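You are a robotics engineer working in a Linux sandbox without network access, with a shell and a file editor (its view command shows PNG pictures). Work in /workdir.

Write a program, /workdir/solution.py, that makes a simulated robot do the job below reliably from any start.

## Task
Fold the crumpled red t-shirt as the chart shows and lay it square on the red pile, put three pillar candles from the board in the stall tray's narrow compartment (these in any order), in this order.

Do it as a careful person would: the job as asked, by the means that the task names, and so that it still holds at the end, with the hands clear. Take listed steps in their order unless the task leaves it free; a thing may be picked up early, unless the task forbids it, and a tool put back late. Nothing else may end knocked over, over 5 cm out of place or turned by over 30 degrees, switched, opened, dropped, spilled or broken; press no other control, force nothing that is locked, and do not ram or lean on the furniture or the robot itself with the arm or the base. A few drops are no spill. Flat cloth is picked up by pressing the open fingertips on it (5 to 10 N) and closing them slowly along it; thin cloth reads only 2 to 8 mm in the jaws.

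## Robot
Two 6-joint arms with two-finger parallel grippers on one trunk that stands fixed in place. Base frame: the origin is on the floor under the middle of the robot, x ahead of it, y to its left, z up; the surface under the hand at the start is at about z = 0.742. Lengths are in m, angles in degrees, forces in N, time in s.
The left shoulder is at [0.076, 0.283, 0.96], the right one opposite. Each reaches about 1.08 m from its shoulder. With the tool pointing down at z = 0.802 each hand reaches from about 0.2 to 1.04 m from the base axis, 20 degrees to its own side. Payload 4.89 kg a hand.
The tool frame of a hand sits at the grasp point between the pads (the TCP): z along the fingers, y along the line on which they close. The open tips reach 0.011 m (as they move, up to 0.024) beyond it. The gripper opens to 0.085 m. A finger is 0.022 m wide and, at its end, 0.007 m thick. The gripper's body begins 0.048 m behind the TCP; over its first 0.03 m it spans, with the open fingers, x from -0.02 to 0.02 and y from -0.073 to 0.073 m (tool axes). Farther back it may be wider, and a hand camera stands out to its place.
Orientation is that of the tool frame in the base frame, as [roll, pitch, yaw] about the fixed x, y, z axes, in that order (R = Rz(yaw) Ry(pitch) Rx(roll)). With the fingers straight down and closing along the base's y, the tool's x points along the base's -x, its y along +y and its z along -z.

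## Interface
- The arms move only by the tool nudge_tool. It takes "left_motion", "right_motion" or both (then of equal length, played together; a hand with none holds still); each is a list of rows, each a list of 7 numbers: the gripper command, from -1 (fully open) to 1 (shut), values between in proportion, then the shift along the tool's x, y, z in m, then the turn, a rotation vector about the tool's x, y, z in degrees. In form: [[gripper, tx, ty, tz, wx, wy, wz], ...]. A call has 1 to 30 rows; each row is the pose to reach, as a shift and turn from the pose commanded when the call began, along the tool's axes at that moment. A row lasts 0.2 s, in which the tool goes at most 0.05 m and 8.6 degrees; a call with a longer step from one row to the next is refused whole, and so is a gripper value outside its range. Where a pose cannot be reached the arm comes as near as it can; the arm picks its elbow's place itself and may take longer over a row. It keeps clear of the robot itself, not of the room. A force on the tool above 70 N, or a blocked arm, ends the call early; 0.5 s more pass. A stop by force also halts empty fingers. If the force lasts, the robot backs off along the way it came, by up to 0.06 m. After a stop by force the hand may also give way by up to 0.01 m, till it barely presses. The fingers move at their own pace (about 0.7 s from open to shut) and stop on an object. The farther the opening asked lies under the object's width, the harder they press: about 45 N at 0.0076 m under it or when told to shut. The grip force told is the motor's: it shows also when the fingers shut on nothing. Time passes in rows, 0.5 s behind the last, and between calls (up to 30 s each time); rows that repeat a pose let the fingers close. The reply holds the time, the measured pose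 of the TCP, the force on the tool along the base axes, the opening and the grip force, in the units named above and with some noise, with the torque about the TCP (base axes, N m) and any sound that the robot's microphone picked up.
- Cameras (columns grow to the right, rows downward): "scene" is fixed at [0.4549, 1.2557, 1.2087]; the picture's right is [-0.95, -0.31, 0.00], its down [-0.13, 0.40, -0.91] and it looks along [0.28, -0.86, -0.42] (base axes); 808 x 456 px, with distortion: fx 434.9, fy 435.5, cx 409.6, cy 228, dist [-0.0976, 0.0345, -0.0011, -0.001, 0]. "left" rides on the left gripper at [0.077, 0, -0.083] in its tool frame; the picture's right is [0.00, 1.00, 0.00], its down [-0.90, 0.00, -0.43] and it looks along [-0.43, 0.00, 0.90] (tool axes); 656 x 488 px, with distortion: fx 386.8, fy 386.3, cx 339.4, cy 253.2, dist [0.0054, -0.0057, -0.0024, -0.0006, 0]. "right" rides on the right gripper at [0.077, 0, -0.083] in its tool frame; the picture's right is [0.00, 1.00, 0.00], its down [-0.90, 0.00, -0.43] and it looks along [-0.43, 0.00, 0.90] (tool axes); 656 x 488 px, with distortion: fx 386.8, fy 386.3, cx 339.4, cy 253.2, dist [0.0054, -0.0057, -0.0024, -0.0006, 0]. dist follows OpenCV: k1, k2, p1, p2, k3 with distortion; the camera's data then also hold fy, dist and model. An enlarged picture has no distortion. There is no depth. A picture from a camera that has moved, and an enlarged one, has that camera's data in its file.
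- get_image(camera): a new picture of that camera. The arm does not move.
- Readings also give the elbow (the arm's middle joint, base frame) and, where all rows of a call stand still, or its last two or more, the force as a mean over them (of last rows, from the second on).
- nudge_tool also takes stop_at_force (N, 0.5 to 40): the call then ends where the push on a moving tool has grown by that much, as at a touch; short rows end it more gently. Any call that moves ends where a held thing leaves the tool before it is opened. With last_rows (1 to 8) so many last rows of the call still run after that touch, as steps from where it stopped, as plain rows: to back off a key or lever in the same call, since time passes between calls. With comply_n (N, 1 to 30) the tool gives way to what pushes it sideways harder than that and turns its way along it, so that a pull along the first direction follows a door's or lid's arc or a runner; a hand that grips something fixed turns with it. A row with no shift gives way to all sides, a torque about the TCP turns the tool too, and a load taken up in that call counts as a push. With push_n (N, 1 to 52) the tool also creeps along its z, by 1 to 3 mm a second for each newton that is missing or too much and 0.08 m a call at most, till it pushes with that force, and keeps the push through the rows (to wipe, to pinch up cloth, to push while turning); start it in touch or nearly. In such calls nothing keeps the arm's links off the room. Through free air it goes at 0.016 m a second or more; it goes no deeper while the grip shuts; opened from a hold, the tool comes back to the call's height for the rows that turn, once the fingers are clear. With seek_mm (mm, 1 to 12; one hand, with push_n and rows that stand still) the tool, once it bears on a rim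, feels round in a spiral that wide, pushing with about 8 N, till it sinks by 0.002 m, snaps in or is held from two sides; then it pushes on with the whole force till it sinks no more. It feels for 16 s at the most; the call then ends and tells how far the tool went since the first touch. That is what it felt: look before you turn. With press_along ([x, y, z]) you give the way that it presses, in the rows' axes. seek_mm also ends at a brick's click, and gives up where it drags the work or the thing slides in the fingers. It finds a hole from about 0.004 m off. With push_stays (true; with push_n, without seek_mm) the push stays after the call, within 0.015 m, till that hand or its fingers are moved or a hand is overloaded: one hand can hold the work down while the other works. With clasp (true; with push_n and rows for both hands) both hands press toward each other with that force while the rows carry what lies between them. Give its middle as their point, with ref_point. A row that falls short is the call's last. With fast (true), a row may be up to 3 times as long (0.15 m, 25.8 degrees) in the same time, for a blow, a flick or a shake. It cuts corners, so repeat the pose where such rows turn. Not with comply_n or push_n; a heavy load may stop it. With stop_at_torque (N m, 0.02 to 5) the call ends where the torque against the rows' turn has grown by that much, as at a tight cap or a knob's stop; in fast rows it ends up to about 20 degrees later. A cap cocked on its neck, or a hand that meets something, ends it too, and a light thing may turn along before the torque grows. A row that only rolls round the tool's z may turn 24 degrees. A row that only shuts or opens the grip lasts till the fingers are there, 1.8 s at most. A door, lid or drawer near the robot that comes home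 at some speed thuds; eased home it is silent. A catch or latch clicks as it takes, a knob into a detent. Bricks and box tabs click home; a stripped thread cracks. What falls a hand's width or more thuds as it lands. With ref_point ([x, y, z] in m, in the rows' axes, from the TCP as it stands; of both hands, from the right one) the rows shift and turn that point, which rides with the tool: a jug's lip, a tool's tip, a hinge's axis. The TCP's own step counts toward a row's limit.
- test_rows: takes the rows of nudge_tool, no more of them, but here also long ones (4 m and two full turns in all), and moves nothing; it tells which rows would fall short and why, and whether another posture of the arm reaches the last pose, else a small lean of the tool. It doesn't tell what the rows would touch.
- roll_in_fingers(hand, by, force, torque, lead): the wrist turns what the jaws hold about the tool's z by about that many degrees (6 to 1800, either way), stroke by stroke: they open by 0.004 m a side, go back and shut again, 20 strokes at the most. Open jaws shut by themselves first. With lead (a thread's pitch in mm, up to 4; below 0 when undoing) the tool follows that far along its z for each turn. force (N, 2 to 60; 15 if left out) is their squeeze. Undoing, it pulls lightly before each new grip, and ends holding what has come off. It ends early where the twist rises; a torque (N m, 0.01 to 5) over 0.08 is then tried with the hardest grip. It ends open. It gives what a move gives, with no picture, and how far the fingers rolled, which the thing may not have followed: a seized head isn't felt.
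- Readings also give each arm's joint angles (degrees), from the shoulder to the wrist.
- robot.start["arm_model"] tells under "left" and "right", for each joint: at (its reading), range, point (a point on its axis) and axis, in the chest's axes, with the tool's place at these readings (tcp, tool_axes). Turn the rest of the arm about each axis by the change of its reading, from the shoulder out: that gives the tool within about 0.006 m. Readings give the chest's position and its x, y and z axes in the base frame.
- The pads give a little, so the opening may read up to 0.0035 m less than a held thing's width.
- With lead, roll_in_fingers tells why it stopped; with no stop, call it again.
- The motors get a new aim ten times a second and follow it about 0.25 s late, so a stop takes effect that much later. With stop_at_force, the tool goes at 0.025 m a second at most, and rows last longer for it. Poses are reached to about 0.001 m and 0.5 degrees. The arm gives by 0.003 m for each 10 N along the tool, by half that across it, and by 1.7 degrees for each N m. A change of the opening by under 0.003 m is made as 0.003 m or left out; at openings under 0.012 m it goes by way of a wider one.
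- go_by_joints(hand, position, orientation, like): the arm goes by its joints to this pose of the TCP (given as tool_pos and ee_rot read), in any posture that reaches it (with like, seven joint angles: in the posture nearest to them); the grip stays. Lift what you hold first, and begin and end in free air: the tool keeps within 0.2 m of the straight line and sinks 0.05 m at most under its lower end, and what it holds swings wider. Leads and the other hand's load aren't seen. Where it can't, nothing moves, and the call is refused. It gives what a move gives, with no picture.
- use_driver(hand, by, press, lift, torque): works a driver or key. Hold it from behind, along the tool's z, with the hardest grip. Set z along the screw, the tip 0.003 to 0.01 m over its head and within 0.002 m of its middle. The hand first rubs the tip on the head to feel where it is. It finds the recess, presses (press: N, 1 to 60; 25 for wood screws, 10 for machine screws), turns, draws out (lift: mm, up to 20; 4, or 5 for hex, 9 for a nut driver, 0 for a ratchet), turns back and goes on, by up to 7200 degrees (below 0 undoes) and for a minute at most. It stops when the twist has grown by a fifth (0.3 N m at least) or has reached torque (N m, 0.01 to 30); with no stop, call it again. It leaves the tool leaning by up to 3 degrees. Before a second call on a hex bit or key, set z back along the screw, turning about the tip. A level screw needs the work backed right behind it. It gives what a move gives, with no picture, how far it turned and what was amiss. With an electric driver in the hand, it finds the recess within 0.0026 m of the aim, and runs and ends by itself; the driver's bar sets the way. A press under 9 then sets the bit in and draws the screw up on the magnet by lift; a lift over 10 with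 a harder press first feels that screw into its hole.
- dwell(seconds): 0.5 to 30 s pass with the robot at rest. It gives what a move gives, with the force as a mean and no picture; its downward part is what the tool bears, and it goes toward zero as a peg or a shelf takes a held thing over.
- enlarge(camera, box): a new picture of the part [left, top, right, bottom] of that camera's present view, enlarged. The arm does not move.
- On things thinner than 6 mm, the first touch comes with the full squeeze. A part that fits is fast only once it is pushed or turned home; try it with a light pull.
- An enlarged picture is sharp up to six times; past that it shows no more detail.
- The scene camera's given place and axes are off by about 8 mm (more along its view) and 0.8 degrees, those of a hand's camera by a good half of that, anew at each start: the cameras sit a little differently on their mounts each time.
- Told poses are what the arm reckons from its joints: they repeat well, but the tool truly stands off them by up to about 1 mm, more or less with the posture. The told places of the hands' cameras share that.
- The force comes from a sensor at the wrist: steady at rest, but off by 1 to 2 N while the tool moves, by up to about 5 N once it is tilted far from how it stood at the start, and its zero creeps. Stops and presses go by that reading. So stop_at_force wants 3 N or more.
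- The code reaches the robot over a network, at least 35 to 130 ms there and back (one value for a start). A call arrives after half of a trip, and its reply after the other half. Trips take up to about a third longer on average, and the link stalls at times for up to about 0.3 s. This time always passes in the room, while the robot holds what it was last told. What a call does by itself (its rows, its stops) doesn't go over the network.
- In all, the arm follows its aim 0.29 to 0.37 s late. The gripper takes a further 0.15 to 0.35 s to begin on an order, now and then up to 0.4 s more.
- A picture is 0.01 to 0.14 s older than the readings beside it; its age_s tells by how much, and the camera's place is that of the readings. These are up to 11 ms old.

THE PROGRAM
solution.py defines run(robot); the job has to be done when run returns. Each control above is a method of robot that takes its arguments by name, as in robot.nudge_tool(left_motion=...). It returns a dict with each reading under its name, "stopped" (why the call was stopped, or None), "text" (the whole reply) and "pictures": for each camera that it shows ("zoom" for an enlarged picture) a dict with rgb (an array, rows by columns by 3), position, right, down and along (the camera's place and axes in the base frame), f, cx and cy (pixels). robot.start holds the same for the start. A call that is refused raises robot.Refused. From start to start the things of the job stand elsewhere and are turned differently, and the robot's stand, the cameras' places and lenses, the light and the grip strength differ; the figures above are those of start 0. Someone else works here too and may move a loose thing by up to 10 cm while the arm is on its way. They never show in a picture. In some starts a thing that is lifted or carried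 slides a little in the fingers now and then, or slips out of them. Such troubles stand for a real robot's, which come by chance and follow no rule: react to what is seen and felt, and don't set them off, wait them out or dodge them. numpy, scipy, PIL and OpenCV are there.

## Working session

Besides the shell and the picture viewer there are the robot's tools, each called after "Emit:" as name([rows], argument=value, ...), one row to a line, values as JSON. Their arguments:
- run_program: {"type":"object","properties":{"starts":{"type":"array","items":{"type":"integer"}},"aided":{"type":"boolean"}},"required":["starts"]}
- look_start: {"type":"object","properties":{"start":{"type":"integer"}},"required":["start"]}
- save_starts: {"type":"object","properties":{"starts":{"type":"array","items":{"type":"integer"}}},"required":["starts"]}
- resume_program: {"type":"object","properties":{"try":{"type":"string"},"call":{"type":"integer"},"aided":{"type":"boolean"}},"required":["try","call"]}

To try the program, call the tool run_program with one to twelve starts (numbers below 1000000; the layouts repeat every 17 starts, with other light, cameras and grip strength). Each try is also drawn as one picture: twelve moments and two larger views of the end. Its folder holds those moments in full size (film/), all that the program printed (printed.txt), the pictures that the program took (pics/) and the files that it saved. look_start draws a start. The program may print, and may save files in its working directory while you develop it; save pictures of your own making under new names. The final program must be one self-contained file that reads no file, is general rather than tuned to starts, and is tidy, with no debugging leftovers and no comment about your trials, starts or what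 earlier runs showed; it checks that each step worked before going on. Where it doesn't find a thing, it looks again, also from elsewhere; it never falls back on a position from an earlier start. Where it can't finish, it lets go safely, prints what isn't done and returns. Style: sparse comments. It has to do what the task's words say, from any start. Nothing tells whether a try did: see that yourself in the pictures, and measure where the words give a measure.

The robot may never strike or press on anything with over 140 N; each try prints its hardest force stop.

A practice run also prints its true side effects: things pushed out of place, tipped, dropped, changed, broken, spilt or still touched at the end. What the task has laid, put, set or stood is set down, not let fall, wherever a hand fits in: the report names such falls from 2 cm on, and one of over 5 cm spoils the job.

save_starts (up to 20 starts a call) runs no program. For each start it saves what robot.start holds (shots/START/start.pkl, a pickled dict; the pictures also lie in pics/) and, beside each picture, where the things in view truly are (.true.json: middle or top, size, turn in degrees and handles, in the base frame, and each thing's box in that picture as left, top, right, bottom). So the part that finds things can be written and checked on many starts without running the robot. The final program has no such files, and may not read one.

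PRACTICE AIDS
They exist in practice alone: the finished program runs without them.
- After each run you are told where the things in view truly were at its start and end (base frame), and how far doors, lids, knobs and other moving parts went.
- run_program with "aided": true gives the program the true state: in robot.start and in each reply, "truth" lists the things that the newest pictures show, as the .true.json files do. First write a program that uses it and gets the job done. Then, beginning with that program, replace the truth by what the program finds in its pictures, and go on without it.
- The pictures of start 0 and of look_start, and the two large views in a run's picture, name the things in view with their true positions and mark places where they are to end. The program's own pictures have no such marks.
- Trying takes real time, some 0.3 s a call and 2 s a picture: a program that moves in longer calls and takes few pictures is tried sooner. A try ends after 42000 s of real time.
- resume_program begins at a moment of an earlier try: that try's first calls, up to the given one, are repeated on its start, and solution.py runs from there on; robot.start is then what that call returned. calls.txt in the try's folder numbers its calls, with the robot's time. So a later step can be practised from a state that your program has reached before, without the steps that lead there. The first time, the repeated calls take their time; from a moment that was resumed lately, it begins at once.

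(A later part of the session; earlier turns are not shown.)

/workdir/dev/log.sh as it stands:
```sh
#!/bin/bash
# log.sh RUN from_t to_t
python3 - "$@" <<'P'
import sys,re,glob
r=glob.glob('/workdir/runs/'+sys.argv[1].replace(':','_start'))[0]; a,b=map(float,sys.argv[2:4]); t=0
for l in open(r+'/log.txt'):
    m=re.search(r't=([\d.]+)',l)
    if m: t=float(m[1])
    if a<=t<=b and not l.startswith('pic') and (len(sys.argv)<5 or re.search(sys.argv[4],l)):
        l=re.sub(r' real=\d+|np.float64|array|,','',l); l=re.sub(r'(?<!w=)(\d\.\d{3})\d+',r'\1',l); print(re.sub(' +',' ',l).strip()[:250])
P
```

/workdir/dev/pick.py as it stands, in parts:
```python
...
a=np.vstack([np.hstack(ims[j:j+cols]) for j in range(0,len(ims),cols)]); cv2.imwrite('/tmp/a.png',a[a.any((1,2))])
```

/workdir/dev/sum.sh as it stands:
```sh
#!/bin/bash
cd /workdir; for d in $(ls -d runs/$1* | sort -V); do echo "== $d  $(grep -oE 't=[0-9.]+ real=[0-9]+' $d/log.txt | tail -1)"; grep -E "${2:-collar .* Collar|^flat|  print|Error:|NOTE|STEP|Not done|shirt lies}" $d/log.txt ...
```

Emit:
run_program(starts=[204,212,218,220,219,209,216,210], aided=true)

```text
start 204: the program ran to its end; ended at 733 s after 222 calls; force stops 0; side effects: none; picture: runs/071_start204/film.png
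truly, at the start (base frame, m): red t-shirt middle [0.846, -0.015, 0.774], its own corners (two of the hem, then the upper outer ends) [[0.81, -0.088, 0.752], [0.754, 0.076, 0.753], [0.88, 0.046, 0.752], [0.856, -0.037, 0.752]], the middle of its top edge [0.882, 0.048, 0.753], 19% lying open; pillar candle middle [0.541, 0.056, 0.794], turned -43.0 degrees; stall tray's narrow compartment top [0.689, 0.737, 0.753], turned -102.0 degrees; pillar candle middle [0.59, 0.109, 0.794], turned -43.0 degrees; pillar candle middle [0.639, 0.161, 0.794], turned -43.0 degrees; folded red t-shirt middle [0.861, 0.702, 0.784], turned -101.0 degrees; stall tray middle [0.83, 0.708, 0.758], turned -102.0 degrees; folded red t-shirt middle [0.871, 0.703, 0.763], turned -102.0 degrees; board middle [0.583, 0.101, 0.752], turned -43.0 degrees
truly, at the end (base frame, m): red t-shirt middle [0.654, 0.437, 0.74], its own corners (two of the hem, then the upper outer ends) [[0.718, 0.146, 0.749], [0.701, 0.462, 0.749], [0.542, 0.559, 0.579], [0.887, 0.44, 0.752]], the middle of its top edge [0.667, 0.613, 0.753], 54% lying open; pillar candle middle [0.541, 0.056, 0.794], turned -43.0 degrees; stall tray's narrow compartment top [0.689, 0.737, 0.753], turned -102.0 degrees; pillar candle middle [0.59, 0.109, 0.794], turned -43.0 degrees; pillar candle middle [0.636, 0.143, 0.794], turned -7.0 degrees

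start 212: the program ran to its end; ended at 1013 s after 285 calls; force stops 0; side effects: none; picture: runs/071_start212/film.png
truly, at the start (base frame, m): red t-shirt middle [0.823, 0.08, 0.765], its own corners (two of the hem, then the upper outer ends) [[0.794, 0.004, 0.744], [0.724, 0.162, 0.744], [0.852, 0.143, 0.743], [0.835, 0.058, 0.743]], the middle of its top edge [0.854, 0.145, 0.744], 19% lying open; pillar candle middle [0.576, 0.126, 0.785], turned -56.0 degrees; stall tray's narrow compartment top [0.473, 0.814, 0.744], turned -98.0 degrees; pillar candle middle [0.456, 0.046, 0.785], turned -56.0 degrees; pillar candle middle [0.516, 0.086, 0.785], turned -56.0 degrees; board middle [0.508, 0.08, 0.743], turned -56.0 degrees; folded red t-shirt middle [0.647, 0.79, 0.775], turned -97.0 degrees; stall tray middle [0.616, 0.795, 0.749], turned -98.0 degrees; folded red t-shirt middle [0.653, 0.787, 0.754], turned -98.0 degrees; plastic tray middle [0.803, 0.068, 0.756], turned -93.0 degrees
truly, at the end (base frame, m): red t-shirt middle [0.478, 0.332, 0.76], its own corners (two of the hem, then the upper outer ends) [[0.544, 0.577, 0.745], [0.514, 0.49, 0.763], [0.416, 0.125, 0.744], [0.551, 0.24, 0.741]], the middle of its top edge [0.507, 0.295, 0.743], 29% lying open; pillar candle middle [0.576, 0.126, 0.785], turned -56.0 degrees; stall tray's narrow compartment top [0.473, 0.814, 0.744], turned -98.0 degrees; pillar candle middle [0.456, 0.046, 0.785], turned -56.0 degrees; pillar candle middle [0.516, 0.086, 0.785], turned -56.0 degrees

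start 218: the program ran to its end; ended at 399 s after 163 calls; force stops 0; side effects: none; picture: runs/071_start218/film.png
truly, at the start (base frame, m): red t-shirt middle [0.975, -0.414, 0.765], its own corners (two of the hem, then the upper outer ends) [[0.953, -0.492, 0.744], [0.868, -0.342, 0.744], [0.997, -0.348, 0.744], [0.989, -0.434, 0.743]], the middle of its top edge [0.999, -0.346, 0.744], 19% lying open; pillar candle middle [0.671, -0.314, 0.785], turned 173.0 degrees; stall tray's narrow compartment top [0.644, 0.45, 0.744], turned -110.0 degrees; pillar candle middle [0.663, -0.385, 0.785], turned 173.0 degrees; pillar candle middle [0.68, -0.242, 0.785], turned 173.0 degrees; board middle [0.672, -0.304, 0.743], turned 173.0 degrees
truly, at the end (base frame, m): red t-shirt middle [0.802, 0.382, 0.798], its own corners (two of the hem, then the upper outer ends) [[0.945, 0.392, 0.798], [0.915, 0.294, 0.8], [0.844, 0.395, 0.803], [0.835, 0.324, 0.802]], the middle of its top edge [0.902, 0.342, 0.808], 28% lying open; pillar candle middle [0.671, 0.516, 0.782], turned 173.0 degrees; stall tray's narrow compartment top [0.644, 0.447, 0.744], turned -111.0 degrees; pillar candle middle [0.645, 0.449, 0.782], turned -51.0 degrees; pillar candle middle [0.619, 0.376, 0.782], turned 173.0 degrees; folded red t-shirt middle [0.807, 0.384, 0.776], turned -110.0 degrees; stall tray middle [0.779, 0.396, 0.749], turned -111.0 degrees; folded red t-shirt middle [0.813, 0.379, 0.755], turned -112.0 degrees

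start 220: the program ran to its end; ended at 716 s after 298 calls; force stops 0; side effects: pillar0 was dropped, not set down; pillar candle was let fall 8 cm into its place; picture: runs/071_start220/film.png
truly, at the start (base frame, m): red t-shirt middle [0.899, -0.335, 0.76], its own corners (two of the hem, then the upper outer ends) [[0.882, -0.414, 0.738], [0.788, -0.269, 0.738], [0.918, -0.268, 0.738], [0.915, -0.354, 0.738]], the middle of its top edge [0.919, -0.265, 0.739], 19% lying open; pillar candle middle [0.599, -0.455, 0.779], turned 7.0 degrees; pillar candle middle [0.59, -0.384, 0.779], turned 7.0 degrees; pillar candle middle [0.581, -0.312, 0.779], turned 7.0 degrees; board middle [0.592, -0.394, 0.737], turned 7.0 degrees
truly, at the end (base frame, m): red t-shirt middle [0.493, 0.403, 0.794], its own corners (two of the hem, then the upper outer ends) [[0.596, 0.47, 0.786], [0.626, 0.421, 0.789], [0.53, 0.454, 0.808], [0.531, 0.428, 0.787]], the middle of its top edge [0.599, 0.433, 0.798], 27% lying open; pillar candle middle [0.314, 0.421, 0.776], turned -15.0 degrees; pillar candle middle [0.337, 0.35, 0.776], turned 34.0 degrees; pillar candle middle [0.515, -0.223, 0.757], turned 29.0 degrees; board middle [0.592, -0.394, 0.737], turned 7.0 degrees; folded red t-shirt middle [0.503, 0.407, 0.77], turned -70.0 degrees

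start 219: the program ran to its end; ended at 815 s after 270 calls; force stops 0; side effects: none; picture: runs/071_start219/film.png
truly, at the start (base frame, m): red t-shirt middle [1.001, -0.58, 0.77], its own corners (two of the hem, then the upper outer ends) [[0.966, -0.653, 0.749], [0.908, -0.491, 0.749], [1.034, -0.519, 0.748], [1.011, -0.602, 0.748]], the middle of its top edge [1.036, -0.517, 0.749], 19% lying open; pillar candle middle [0.705, -0.519, 0.79], turned -168.0 degrees; stall tray's narrow compartment top [0.712, 0.231, 0.749], turned -110.0 degrees; pillar candle middle [0.691, -0.448, 0.79], turned -168.0 degrees; pillar candle middle [0.676, -0.378, 0.79], turned -168.0 degrees; board middle [0.689, -0.438, 0.748], turned -168.0 degrees
truly, at the end (base frame, m): red t-shirt middle [0.883, 0.183, 0.806], its own corners (two of the hem, then the upper outer ends) [[1.0, 0.216, 0.803], [0.976, 0.1, 0.792], [0.943, 0.171, 0.798], [0.981, 0.18, 0.816]], the middle of its top edge [0.986, 0.162, 0.799], 26% lying open; pillar candle middle [0.738, 0.301, 0.787], turned -56.0 degrees; stall tray's narrow compartment top [0.712, 0.231, 0.749], turned -110.0 degrees; pillar candle middle [0.712, 0.233, 0.787], turned -34.0 degrees; pillar candle middle [0.687, 0.162, 0.787], turned -101.0 degrees; folded red t-shirt middle [0.877, 0.171, 0.78], turned -109.0 degrees; stall tray middle [0.847, 0.182, 0.754], turned -110.0 degrees; folded red t-shirt middle [0.882, 0.163, 0.76], turned -111.0 degrees

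start 209: the program ran to its end; ended at 548 s after 178 calls; force stops 0; side effects: none; picture: runs/071_start209/film.png
truly, at the start (base frame, m): red t-shirt middle [0.652, -0.445, 0.76], its own corners (two of the hem, then the upper outer ends) [[0.585, -0.491, 0.739], [0.616, -0.321, 0.739], [0.711, -0.409, 0.739], [0.65, -0.469, 0.739]], the middle of its top edge [0.714, -0.408, 0.739], 19% lying open; pillar candle middle [0.432, -0.149, 0.78], turned 95.0 degrees; stall tray's narrow compartment top [0.925, 0.451, 0.74], turned -141.0 degrees; pillar candle middle [0.504, -0.143, 0.78], turned 95.0 degrees; pillar candle middle [0.36, -0.155, 0.78], turned 95.0 degrees; plastic tray middle [0.629, -0.443, 0.752], turned -127.0 degrees; board middle [0.442, -0.148, 0.738], turned 95.0 degrees
truly, at the end (base frame, m): red t-shirt middle [0.736, -0.236, 0.753], its own corners (two of the hem, then the upper outer ends) [[0.797, -0.309, 0.735], [0.827, -0.427, 0.758], [0.762, -0.194, 0.757], [0.708, 0.006, 0.735]], the middle of its top edge [0.783, -0.166, 0.739], 26% lying open; pillar candle middle [0.432, -0.149, 0.78], turned 95.0 degrees; stall tray's narrow compartment top [0.925, 0.451, 0.74], turned -141.0 degrees; pillar candle middle [0.504, -0.143, 0.78], turned 95.0 degrees; pillar candle middle [0.36, -0.155, 0.78], turned 95.0 degrees

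start 216: the program ran to its end; ended at 371 s after 145 calls; force stops 0; side effects: none; picture: runs/071_start216/film.png
truly, at the start (base frame, m): red t-shirt middle [0.735, -0.347, 0.757], its own corners (two of the hem, then the upper outer ends) [[0.695, -0.417, 0.736], [0.648, -0.251, 0.736], [0.772, -0.288, 0.735], [0.744, -0.369, 0.735]], the middle of its top edge [0.774, -0.286, 0.736], 19% lying open; pillar candle middle [0.435, -0.25, 0.777], turned 76.0 degrees; stall tray's narrow compartment top [0.468, 0.497, 0.736], turned -106.0 degrees; pillar candle middle [0.366, -0.233, 0.777], turned 76.0 degrees; pillar candle middle [0.296, -0.215, 0.777], turned 76.0 degrees; folding chart middle [0.96, 0.063, 0.863], turned -98.0 degrees; board middle [0.375, -0.235, 0.735], turned 76.0 degrees; plastic tray middle [0.713, -0.355, 0.748], turned -101.0 degrees
truly, at the end (base frame, m): red t-shirt middle [0.628, 0.451, 0.791], its own corners (two of the hem, then the upper outer ends) [[0.759, 0.453, 0.788], [0.748, 0.383, 0.788], [0.675, 0.469, 0.798], [0.658, 0.443, 0.797]], the middle of its top edge [0.727, 0.404, 0.802], 27% lying open; pillar candle middle [0.49, 0.567, 0.774], turned 144.0 degrees; stall tray's narrow compartment top [0.468, 0.497, 0.736], turned -106.0 degrees; pillar candle middle [0.47, 0.497, 0.774], turned 167.0 degrees; pillar candle middle [0.45, 0.423, 0.774], turned 144.0 degrees; folded red t-shirt middle [0.637, 0.449, 0.767], turned -105.0 degrees; stall tray middle [0.607, 0.458, 0.741], turned -106.0 degrees; folded red t-shirt middle [0.643, 0.446, 0.747], turned -106.0 degrees

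start 210: the program ran to its end; ended at 908 s after 270 calls; force stops 0; side effects: none; picture: runs/071_start210/film.png
truly, at the start (base frame, m): red t-shirt middle [0.716, -0.286, 0.768], its own corners (two of the hem, then the upper outer ends) [[0.656, -0.34, 0.747], [0.664, -0.167, 0.747], [0.77, -0.242, 0.747], [0.717, -0.31, 0.747]], the middle of its top edge [0.773, -0.24, 0.747], 19% lying open; pillar candle middle [0.432, -0.126, 0.788], turned -116.0 degrees; stall tray's narrow compartment top [0.789, 0.538, 0.748], turned -130.0 degrees; pillar candle middle [0.368, -0.094, 0.788], turned -116.0 degrees; pillar candle middle [0.497, -0.158, 0.788], turned -116.0 degrees; plastic tray middle [0.693, -0.287, 0.76], turned -119.0 degrees; board middle [0.423, -0.122, 0.746], turned -116.0 degrees
truly, at the end (base frame, m): red t-shirt middle [0.692, 0.085, 0.747], its own corners (two of the hem, then the upper outer ends) [[0.388, 0.035, 0.745], [0.537, 0.332, 0.748], [0.898, 0.223, 0.743], [0.668, -0.104, 0.743]], the middle of its top edge [0.883, -0.007, 0.743], 89% lying open; pillar candle middle [0.432, -0.126, 0.788], turned -116.0 degrees; stall tray's narrow compartment top [0.789, 0.538, 0.748], turned -130.0 degrees; pillar candle middle [0.368, -0.094, 0.788], turned -116.0 degrees; pillar candle middle [0.497, -0.158, 0.788], turned -116.0 degrees
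```

```bash
cd /workdir; W=160 dev/sum.sh 071 'STEP (unf|lay|tuck|stack|carry|open)|NOTE|^packet (box|true)|Error:|shirt lies|Not done|creases 0.0[4-9]' | sed -E 's/Place\(.*//; s/call [0-9]+ //; s/STEP //; s/\.[0-9] *$//' | tr '\n' ';' | sed 's/==/\n==/g'; ASP=1 python3 dev/sheet.py 071_start204 10 160 ortho; cp /tmp/a.png /tmp/a1.png;  ASP=1 python3 dev/sheet.py 071_start212 10 160 ortho; python3 -c "
import cv2,numpy as np; cv2.imwrite('/tmp/a.png',np.vstack([cv2.imread('/tmp/a1.png'),cv2.imread('/tmp/a.png')]))"
```

```text
== runs/071_start204  t=732.8 real=5074;unfurl t=55;lay_out t=120;unfurl t=157;lay_out t=227;tuck t=266;tuck t=308;NOTE a pose was not reached ['place_shirt', 'fold_sides', 'traced', 'tuck', 'follow', 'move'] t=334;unfurl t=364;lay_out t=436;unfurl t=436;lay_out t=507;unfurl t=548;lay_out t=622;unfurl t=668;unfurl t=732;RuntimeError: enough unfurl;
== runs/071_start209  t=548.0 real=3674;unfurl t=48;NOTE the arms found no free way ['place_shirt', 'fold_sides', 'spread', 'traced', 'unfurl', 'traced', 'draw', 'travel', 'free_way'] t=93;unfurl t=120;lay_out t=191;unfurl t=228;NOTE the arms found no free way ['place_shirt', 'fold_sides', 'spread', 'traced', 'unfurl', 'traced', 'draw', 'travel', 'free_way'] t=278;unfurl t=304;unfurl t=372;lay_out t=444;unfurl t=476;NOTE the arms found no free way ['place_shirt', 'fold_sides', 'spread', 'traced', 'unfurl', 'traced', 'draw', 'travel', 'free_way'] t=520;unfurl t=548;RuntimeError: enough unfurl;
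== runs/071_start210  t=907.9 real=5970;unfurl t=55;lay_out t=120;tuck t=157;tuck t=195;tuck t=240;tuck t=289;tuck t=332;tuck t=381;tuck t=426;NOTE the sides did not fold neatly ['place_shirt', 'fold_sides'] t=471;unfurl t=483;lay_out t=558;unfurl t=594;unfurl t=658;unfurl t=728;unfurl t=796;lay_out t=871;unfurl t=907;RuntimeError: enough unfurl;
== runs/071_start212  t=1013.2 real=6167;unfurl t=55;lay_out t=125;unfurl t=165;lay_out t=235;tuck t=275;tuck t=321;tuck t=369;NOTE the sides did not fold neatly ['place_shirt', 'fold_sides'] t=411;unfurl t=432;unfurl t=500;lay_out t=563;tuck t=603;tuck t=651;tuck t=691;tuck t=737;tuck t=781;NOTE the cloth would not be pinched ['place_shirt', 'fold_sides', 'traced', 'tuck', 'pinch'] t=835;unfurl t=869;unfurl t=940;NOTE the arms found no way ['place_shirt', 'fold_sides', 'spread', 'traced', 'unfurl', 'take_far_end', 'route', 'best_route', 'best_route'] t=969;unfurl t=1013;RuntimeError: enough unfurl;
== runs/071_start216  t=370.7 real=2020;unfurl t=45;lay_out t=118;tuck t=156;tuck t=188;stack t=211;carry t=215;packet box [234 197] ext [248 210] at [ 0 -1] -1.0 out 12 print [-58 -10] -2 fault -4;packet true [(-110, -97), (89, -106), (111, 91), (-117, 95), (115, 39), (124, -31), (30, 31), (21, 1)] high 37;The shirt lies folded on the pile and three candles stand in the narrow compartment.;
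== runs/071_start218  t=399.0 real=1992;unfurl t=44;lay_out t=108;tuck t=141;tuck t=172;stack t=203;carry t=222;packet box [238 199] ext [255 212] at [ 4 -5] 2.8 out 12 print [-58   5] -2 fault -4;packet true [(-115, -97), (127, -82), (117, 92), (-111, 89), (126, 59), (135, -43), (31, 25), (49, -44)] high 42;The shirt lies folded on the pile and three candles stand in the narrow compartment.;
== runs/071_start219  t=814.9 real=4793;unfurl t=44;lay_out t=111;tuck t=152;tuck t=196;tuck t=233;stack t=265;carry t=269;packet box [239 212] ext [249 232] at [  2 -10] -0.1 out 14 print [-60  11] 4 fault 7;packet true [(-103, -86), (84, -130), (125, 100), (-116, 86), (132, 57), (107, -86), (102, -41), (38, -35)] high 33;packet box [239 209] ext [249 228] at [  1 -12] 0.1 out 15 print [-60  13] 3 fault 3;packet true [(-103, -88), (112, -101), (124, 99), (-115, 86), (132, 56), (107, -87), (102, -40), (37, -35)] high 35;NOTE the folded shirt is not neat and square on the pile ['place_shirt', 'traced', 'stack'] t=350;open_packet t=350;unfurl t=389;lay_out t=461;tuck t=499;tuck t=535;tuck t=579;tuck t=614;stack t=649;carry t=653;packet box [235 193] ext [248 211] at [-2  4] 3.5 out 14 print [-56  -3] 2 fault -2;packet true [(-115, -88), (123, -85), (104, 105), (-102, 82), (102, 87), (121, -30), (65, 24), (97, 46)] high 47;The shirt lies folded on the pile and three candles stand in the narrow compartment.;
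== runs/071_start220  t=716.3 real=3351;unfurl t=47;lay_out t=111;lay_out t=144;lay_out t=177;unfurl t=214;lay_out t=281;tuck t=318;tuck t=348;stack t=377;carry t=398;packet box [235 197] ext [246 210] at [-2 -4] 1.8 out 9 print [-57   1] -4 fault -7;packet true [(-116, 94), (-112, -90), (121, -78), (113, 82), (110, 30), (123, -25), (43, 37), (35, 12)] high 36;NOTE stopped in row 6 (right hand): the held thing left the tool; the commanded pose is now the measured one ['traced', 'stock_candles', 'move_candle', 'follow';NOTE stopped in row 10 (right hand): the held thing left the tool; the commanded pose is now the measured one ['traced', 'stock_candles', 'move_candle', 'follow;NOTE no more candles were found ['traced', 'stock_candles', 'loose_candle'] t=626;NOTE no more candles were found ['traced', 'stock_candles', 'loose_candle'] t=656;NOTE no more candles were found ['traced', 'stock_candles', 'loose_candle'] t=688;NOTE no more candles were found ['traced', 'stock_candles', 'loose_candle'] t=716;RuntimeError: too many setbacks;
```

View /tmp/a.png

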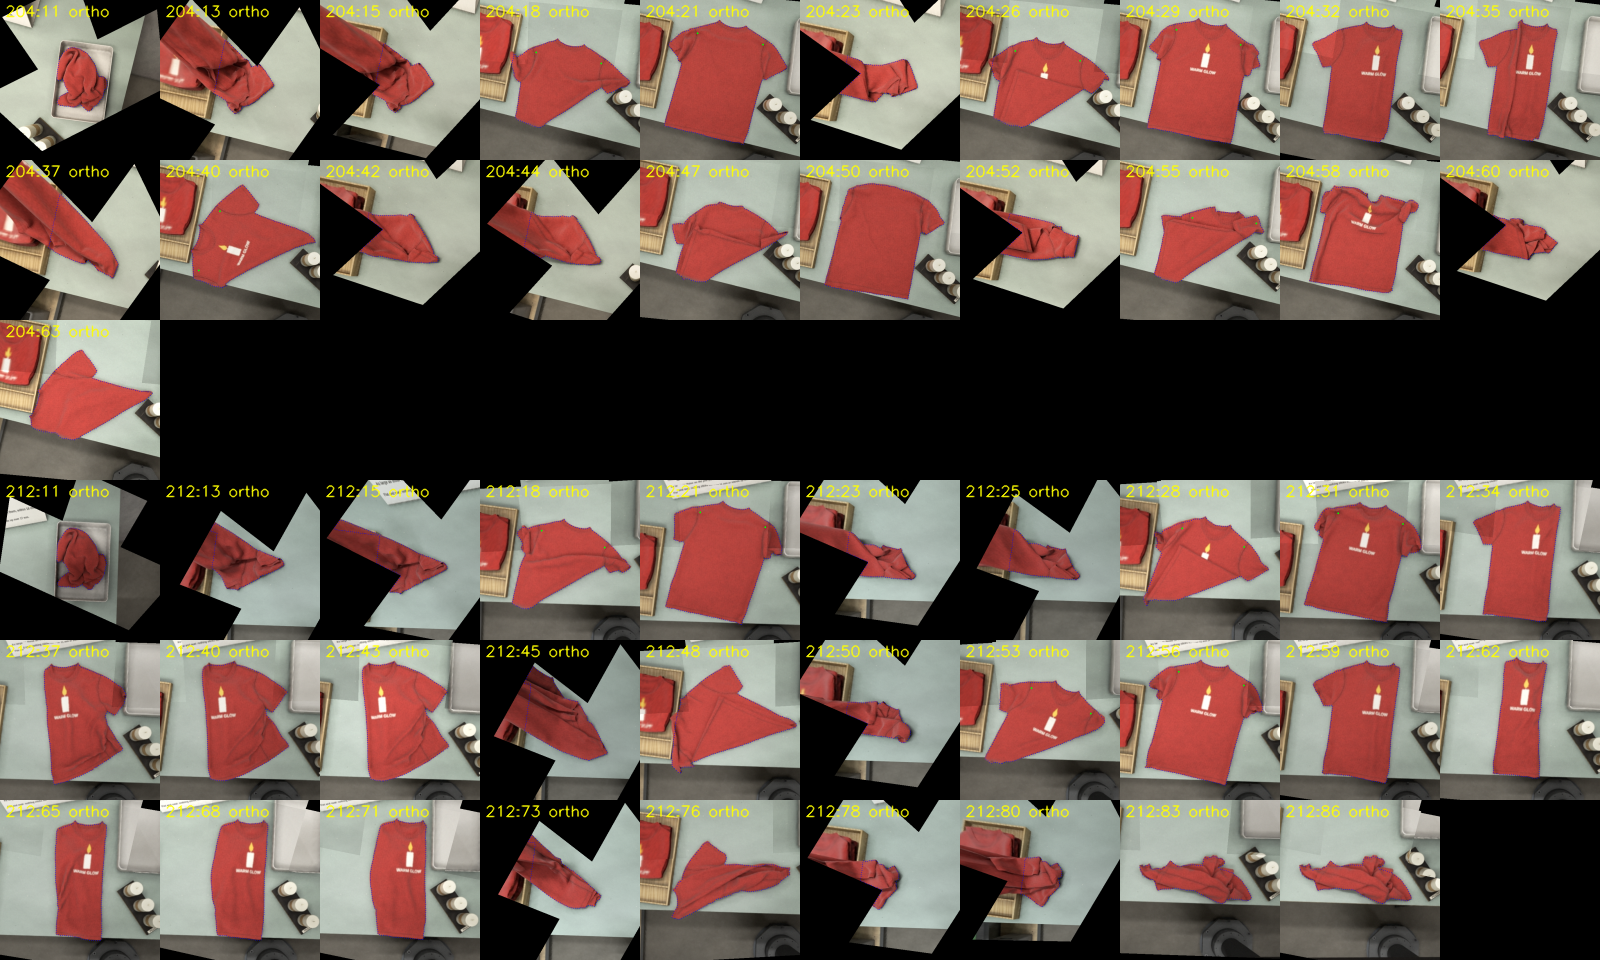

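```bash
cd /workdir; for s in 209 210 219 220; do ASP=1 python3 dev/sheet.py 071_start$s 12 135 ortho; cp /tmp/a.png /tmp/a$s.png; done; python3 -c "
import cv2,numpy as np; cv2.imwrite('/tmp/a.png',np.vstack([cv2.imread('/tmp/a%d.png'%s) for s in (209,210,219,220)]))"; dev/log.sh 071:204 320 340 | cut -c1-330; for s in 210 212; do grep -E '^(flat|STEP tuck|  route.*leans \[[0-9, ]{25,})' runs/071_start$s/log.txt | awk '/STEP tuck/{f=1} f' | grep -E '^(flat|STEP)' | sed -E 's/Place.*\)\)//; s/\(array[^)]*\), -?[0-9]+\)/ok/; s/off.*ext/ext/' | head -26; done
```

```text
[tuck/pinch/travel] t=323.5 l: p=[0.927 0.347 0.842] F=[-0.3 -0.7 -0.2] w=0.032 r: p=[0.532 0.406 0.827] F=[-2.6 1.3 0.4] w=0.0324
[tuck/pinch/follow] t=324.8 l: p=[0.925 0.348 0.774] F=[-0.3 0.0 0.4] w=0.032 r: p=[0.534 0.406 0.775] F=[-2.1 1.1 0.5] w=0.0324
[fold_sides/tuck/pinch] t=326.1 l: p=[0.925 0.349 0.772] F=[-1.67 0.17 4.8] w=0.0324 r: p=[0.536 0.406 0.774] F=[-2.29 1.47 1.53] w=0.0324
[fold_sides/tuck/pinch] t=332.0 l: p=[0.925 0.349 0.773] F=[-1.45 0.13 5.94] w=0.0052 r: p=[0.537 0.406 0.774] F=[-2.18 0.98 5.69] w=0.0036
[fold_sides/tuck/follow] t=333.3 l: p=[0.922 0.320 0.801] F=[-0.9 0.2 -0.4] w=0.0044 r: p=[0.537 0.383 0.791] F=[-1.7 0.9 0.9] w=0.0036 right hand out of reach approached as far as the arm can: row 3 (row 3: the arm would meet the other arm; short by
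[fold_sides/tuck/follow] t=334.4
NOTE a pose was not reached ['place_shirt' 'fold_sides' 'traced' 'tuck' 'follow' 'move'] t=334.4
[let_go/let_go] t=336.1 r: p=[0.537 0.383 0.794] F=[-1.7 0.8 0.8] w=0.0284 right hand out of reach approached as far as the arm can: row 2 (row 2: the arm would meet the other arm; short by 0.031 m and 0.0 degrees)
[let_go/let_go] t=337.3
[let_go/let_go] t=339.4 l: p=[0.922 0.320 0.930] F=[-0.1 -0.1 -0.8] w=0.0296
STEP tuck call 61 t=157.9  -1 False
flat ok [-1] [] q80 0.009 max 0.023 ext [-0.001 -0.497  0.251 -0.1  ] [1, 0]
flat ok [-1] [-1] q80 0.005 max 0.014 ext [-0.005 -0.498  0.266 -0.093] [1, 0]
STEP tuck call 72 t=195.7  1 True
flat None [1] [] q80 0.013 max 0.069 ext [ 0.    -0.489  0.091 -0.247] [1, 1]
flat ok [1] [1] q80 0.015 max 0.024 ext [-0.004 -0.502  0.092 -0.254] [0, 1]
STEP tuck call 83 t=240.8  -1 True
flat None [-1] [] q80 0.020 max 0.075 ext [-0.002 -0.498  0.251 -0.092] [0, 1]
flat ok [-1] [-1] q80 0.006 max 0.014 ext [-0.003 -0.491  0.267 -0.086] [1, 1]
STEP tuck call 94 t=289.2  1 True
flat None [1] [] q80 0.013 max 0.076 ext [ 0.002 -0.486  0.091 -0.216] [1, 1]
flat ok [1] [1] q80 0.008 max 0.026 ext [-0.005 -0.503  0.082 -0.247] [0, 1]
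STEP tuck call 105 t=332.6  -1 True
flat None [-1] [] q80 0.023 max 0.075 ext [-0.004 -0.497  0.24  -0.096] [0, 0]
flat ok [-1] [-1] q80 0.008 max 0.017 ext [-0.003 -0.496  0.27  -0.069] [1, 0]
STEP tuck call 116 t=381.4  1 True
flat None [1] [] q80 0.015 max 0.065 ext [ 0.006 -0.49   0.09  -0.209] [1, 1]
flat None [1] [1] q80 0.056 max 0.065 ext [ 0.006 -0.49   0.09  -0.209] [1, 1]
flat None [1] [-1] q80 0.013 max 0.016 ext [ 0.006 -0.49   0.09  -0.209] [1, 1]
flat ok [1] [1, -1] q80 0.009 max 0.024 ext [-0.004 -0.5    0.088 -0.219] [1, 1]
STEP tuck call 127 t=426.4  -1 True
flat ok [-1] [] q80 0.012 max 0.022 ext [ 0.002 -0.489  0.256 -0.097] [1, 1]
flat None () [] q80 0.075 max 0.140 ext [-0.038 -0.331  0.224 -0.19 ] [0, 0]
flat None () [1] q80 0.065 max 0.140 ext [-0.038 -0.331  0.224 -0.19 ] [0, 0]
flat None () [-1] q80 0.077 max 0.138 ext [-0.038 -0.331  0.224 -0.19 ] [0, 0]
flat None () [1, -1] q80 0.077 max 0.086 ext [-0.038 -0.331  0.224 -0.19 ] [0, 0]
STEP tuck call 89 t=275.3  -1 True
flat ok [-1] [] q80 0.009 max 0.017 ext [ 0.004 -0.486  0.254 -0.098] [0, 1]
flat ok [-1] [-1] q80 0.011 max 0.015 ext [ 0.005 -0.49   0.268 -0.094] [1, 1]
STEP tuck call 100 t=321.4  1 True
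flat None [1] [] q80 0.016 max 0.067 ext [-0.    -0.491  0.088 -0.246] [1, 1]
flat None [1] [1] q80 0.023 max 0.067 ext [-0.    -0.491  0.088 -0.246] [1, 1]
flat ok [1] [-1] q80 0.007 max 0.020 ext [-0.005 -0.495  0.098 -0.236] [1, 0]
STEP tuck call 111 t=369.4  1 True
flat None [1] [] q80 0.016 max 0.048 ext [-0.01  -0.494  0.103 -0.25 ] [1, 0]
flat None [1] [1] q80 0.023 max 0.048 ext [-0.01  -0.494  0.103 -0.25 ] [1, 0]
flat None [1] [-1] q80 0.009 max 0.021 ext [-0.01  -0.494  0.103 -0.25 ] [1, 0]
flat None [1] [1, -1] q80 0.014 max 0.021 ext [-0.01  -0.494  0.103 -0.25 ] [1, 0]
flat ok () [] q80 0.007 max 0.014 ext [ 0.005 -0.484  0.236 -0.243] [1, 1]
STEP tuck call 178 t=603.2  -1 False
flat ok [-1] [] q80 0.009 max 0.016 ext [ 0.004 -0.491  0.254 -0.098] [1, 1]
STEP tuck call 189 t=651.2  1 False
flat ok [-1, 1] [] q80 0.014 max 0.021 ext [ 0.004 -0.484  0.099 -0.096] [0, 1]
flat ok [-1, 1] [1] q80 0.010 max 0.021 ext [ 0.007 -0.482  0.088 -0.107] [0, 1]
STEP tuck call 200 t=691.3  -1 True
flat None [-1] [] q80 0.016 max 0.079 ext [ 0.004 -0.487  0.113 -0.098] [0, 1]
flat None [-1] [-1] q80 0.071 max 0.079 ext [ 0.004 -0.487  0.113 -0.098] [0, 1]
flat ok [-1] [1] q80 0.007 max 0.023 ext [-0.004 -0.495  0.11  -0.102] [0, 1]
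STEP tuck call 211 t=737.5  -1 True
flat None [-1] [] q80 0.019 max 0.069 ext [-0.001 -0.496  0.132 -0.095] [0, 1]
flat None [-1] [-1] q80 0.045 max 0.069 ext [-0.001 -0.496  0.132 -0.095] [0, 1]
flat None [-1] [1] q80 0.009 max 0.022 ext [-0.001 -0.496  0.132 -0.095] [0, 1]
```

View /tmp/a.png

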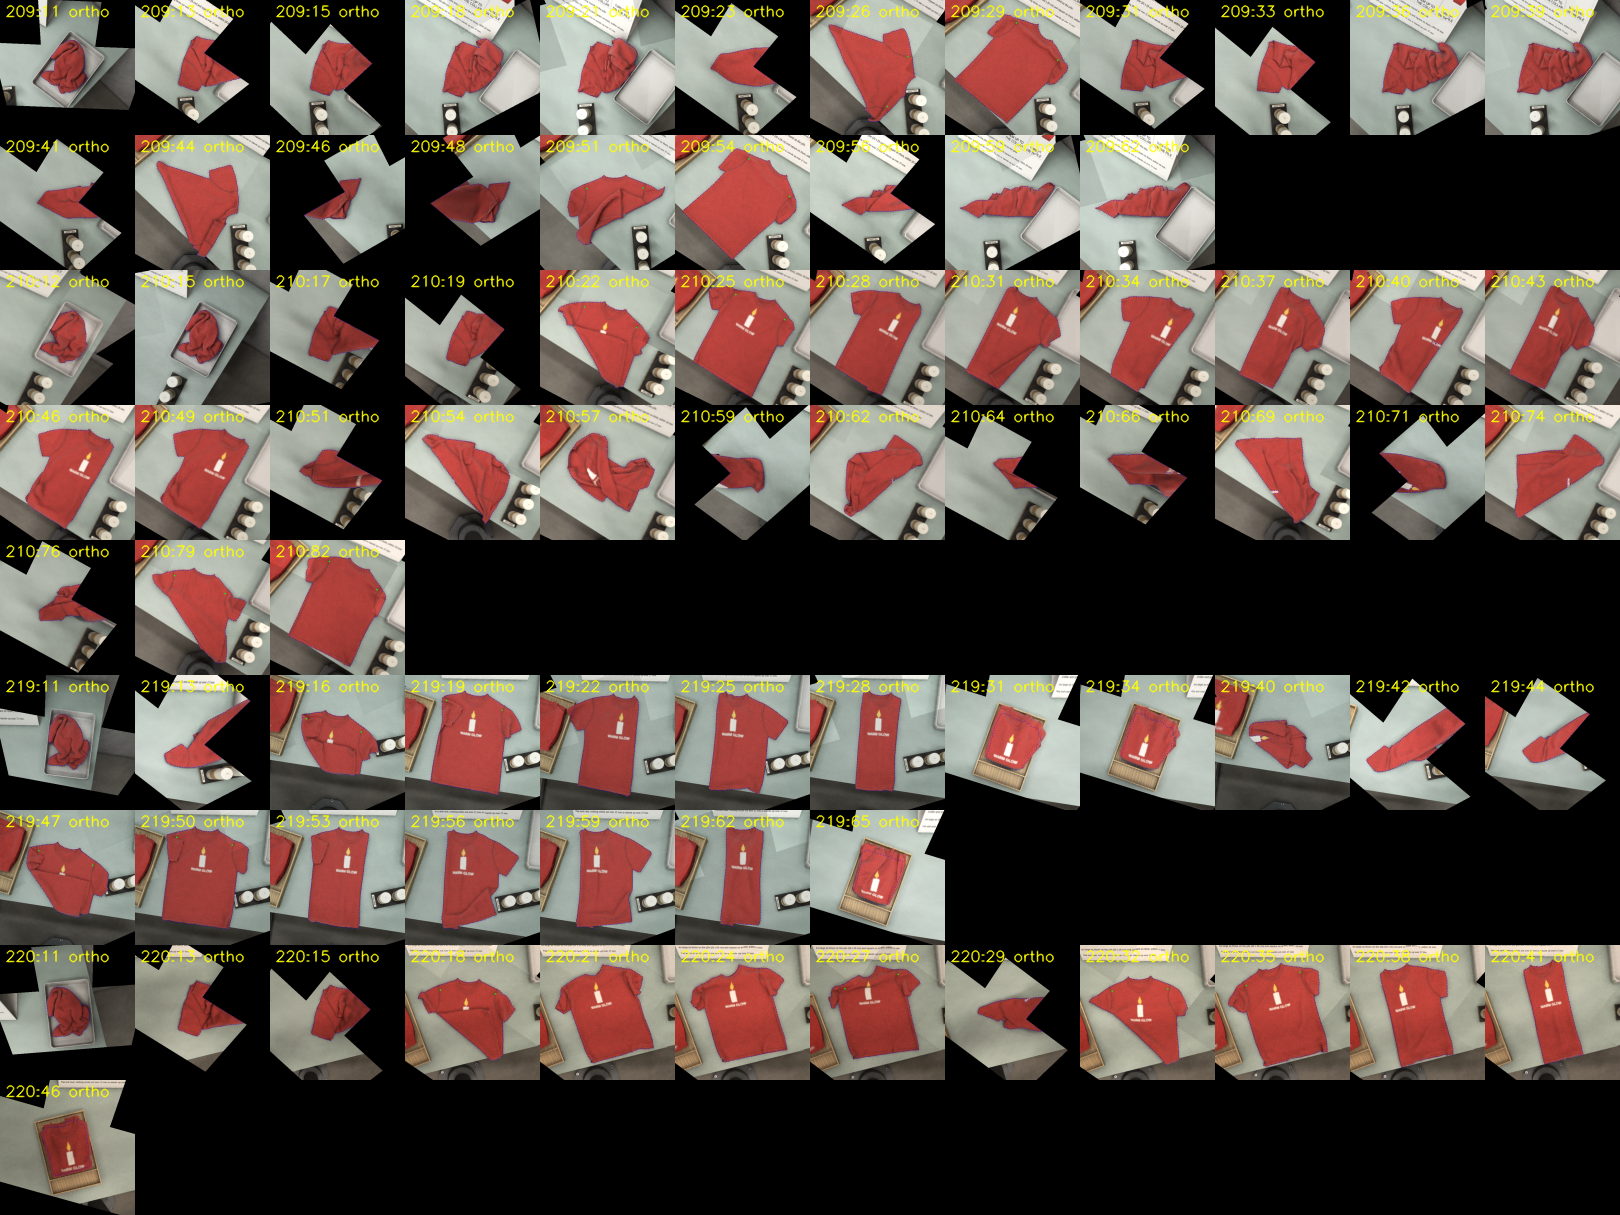

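```bash
cd /workdir; cat dev/pick.py | head -5; ASP=1 python3 dev/pick.py 5 320 071:210:25,28,31,34 071:212:34,37,62 071:219:22,53,56; cp /tmp/a.png /tmp/a1.png; ASP=1 python3 dev/sheet.py 071 5 320 '^top '; cp /tmp/a.png /tmp/a2.png;  ASP=.6 python3 dev/sheet.py 071 5 320 '^packet'; python3 -c "
import cv2,numpy as np; cv2.imwrite('/tmp/a.png',np.vstack([cv2.imread('/tmp/a%s.png'%s) for s in (1,2,'')]))"; dev/log.sh 071:220 505 600 | cut -c1-260
```

```text
import sys,pickle,cv2,numpy as np,glob
# pick.py cols width run:start:n ...
cols,W=int(sys.argv[1]),int(sys.argv[2]); ims=[]
for a in sys.argv[3:]:
    r,s,ns=a.split(':')
[stock_candles/move_candle/follow] t=506.1 l: p=[0.315 0.419 0.846] F=[-0.8 0.5 -0.6] w=0.0477
[move_candle/set_down/follow] t=506.9 l: p=[0.313 0.419 0.826] F=[-0.6 0.9 -0.8] w=0.0477
[stock_candles/move_candle/set_down] t=510.8 l: p=[0.312 0.419 0.784] F=[-0.8 1.1 0.7] w=0.0477 stopped in row 17 (left hand): the force on the tool changed by as much as was asked; the commanded pose now lies on the row's line as far along as t
[stock_candles/move_candle/release] t=512.8 l: p=[0.313 0.418 0.880] F=[-1.0 1.1 0.6] w=0.0623
[see_stall/overlook/travel] t=515.3 l: p=[0.528 0.395 1.194] F=[-0.1 0.7 0.1] w=0.0853 r: p=[0.369 -0.480 1.173] F=[-0.1 0.0 -0.2] w=0.0853
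[see_candles/overlook/travel] t=520.7 l: p=[0.369 0.479 1.174] F=[-0.1 0.0 0.6] w=0.0853 r: p=[0.310 0.281 1.135] F=[-0.3 0.1 -0.4] w=0.0853
[see_candles/overlook/travel] t=525.9 l: p=[0.369 0.480 1.173] F=[-0.1 -0.3 0.3] w=0.0853 r: p=[0.644 -0.377 1.133] F=[-0.1 0.2 0.2] w=0.0853
route r: yaw 90 leans [0 0 0 0 0 0 0]
[stock_candles/move_candle/travel] t=532.5 l: p=[0.370 0.479 1.175] F=[-0.4 -0.1 0.4] w=0.0853 r: p=[0.590 -0.383 0.918] F=[-0.2 -0.1 0.1] w=0.0853
[move_candle/grasp/follow] t=534.6 r: p=[0.589 -0.383 0.785] F=[-0.3 -0.2 -0.2] w=0.0853
[stock_candles/move_candle/grasp] t=536.5 r: p=[0.589 -0.383 0.786] F=[-0.03 0.06 0.15] w=0.0471
[stock_candles/move_candle/follow] t=541.8 r: p=[0.335 0.349 0.845] F=[0.3 0.0 -1.6] w=0.0471
[move_candle/set_down/follow] t=542.6 r: p=[0.338 0.348 0.826] F=[-0.3 -0.3 -1.3] w=0.0471
[stock_candles/move_candle/set_down] t=546.6 r: p=[0.337 0.349 0.783] F=[0.3 0.1 -0.2] w=0.0465 stopped in row 17 (right hand): the force on the tool changed by as much as was asked; the commanded pose now lies on the row's line as far along as
[stock_candles/move_candle/release] t=548.6 r: p=[0.337 0.349 0.880] F=[-0.1 0.2 -0.8] w=0.062
[see_stall/overlook/travel] t=553.7 l: p=[0.528 0.394 1.193] F=[-0.7 0.6 0.7] w=0.0853 r: p=[0.365 -0.480 1.173] F=[0.5 0.3 -0.2] w=0.0849
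[see_candles/overlook/travel] t=559.1 l: p=[0.369 0.479 1.174] F=[0.0 -0.5 0.8] w=0.0853 r: p=[0.312 0.281 1.133] F=[-0.2 -0.4 -0.8] w=0.0849
[see_candles/overlook/travel] t=564.6 l: p=[0.369 0.480 1.174] F=[0.3 -0.2 0.0] w=0.0853 r: p=[0.651 -0.456 1.133] F=[-0.1 -0.1 0.2] w=0.0849
route r: yaw 0 leans [0 0 0 0 0 0 0]
[stock_candles/move_candle/travel] t=568.5 l: p=[0.370 0.480 1.173] F=[-0.1 0.1 0.2] w=0.0853 r: p=[0.598 -0.456 0.917] F=[-0.1 0.3 0.3] w=0.0849
[move_candle/grasp/follow] t=570.7 r: p=[0.596 -0.455 0.787] F=[-0.3 -0.1 -0.1] w=0.0849
[stock_candles/move_candle/grasp] t=572.8 r: p=[0.596 -0.455 0.787] F=[-0.24 0.13 -0.19] w=0.0477
[stock_candles/move_candle/follow] t=574.4 r: p=[0.562 -0.343 0.847] F=[-0.1 0.1 -0.2] w=0.0425 stopped in row 6 (right hand): the held thing left the tool; the commanded pose is now the measured one
NOTE stopped in row 6 (right hand): the held thing left the tool; the commanded pose is now the measured one ['traced' 'stock_candles' 'move_candle' 'follow' 'move'] t=574.4
[let_go/let_go] t=576.0 r: p=[0.562 -0.343 0.917] F=[0.0 -0.3 -0.6] w=0.0685
STEP stock_candles call 212 t=576.0
[see_stall/overlook/travel] t=578.6 l: p=[0.527 0.394 1.194] F=[-0.7 0.8 0.2] w=0.0853 r: p=[0.369 -0.478 1.174] F=[0.0 0.7 -0.8] w=0.0853
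[see_candles/overlook/travel] t=583.1 l: p=[0.37 0.479 1.174] F=[0.0 -0.3 0.1] w=0.0853 r: p=[0.311 0.281 1.129] F=[0.0 0.0 -0.7] w=0.0853
[see_candles/overlook/travel] t=587.4 l: p=[0.370 0.479 1.174] F=[0.1 -0.4 0.5] w=0.0853 r: p=[0.641 -0.381 1.130] F=[-0.2 0.0 -0.2] w=0.0853
route r: yaw 0 leans [0 0 0 0 0 0 0]
[stock_candles/move_candle/travel] t=590.4 l: p=[0.370 0.479 1.174] F=[-0.6 -0.4 0.6] w=0.0853 r: p=[0.600 -0.453 0.918] F=[0.2 0.0 -0.8] w=0.0853
[move_candle/grasp/follow] t=592.6 r: p=[0.597 -0.452 0.785] F=[0.2 -0.1 -0.2] w=0.0853
[stock_candles/move_candle/grasp] t=594.3 r: p=[0.597 -0.452 0.786] F=[0.07 -0.28 -0.13] w=0.0484
[stock_candles/move_candle/follow] t=596.8 r: p=[0.511 -0.175 0.847] F=[-0.3 -0.2 -0.4] w=0.0418 stopped in row 10 (right hand): the held thing left the tool; the commanded pose is now the measured one
NOTE stopped in row 10 (right hand): the held thing left the tool; the commanded pose is now the measured one ['traced' 'stock_candles' 'move_candle' 'follow' 'move'] t=596.8
[let_go/let_go] t=598.5 r: p=[0.511 -0.175 0.918] F=[-0.4 -0.1 -0.2] w=0.0673
STEP stock_candles call 224 t=598.5
```

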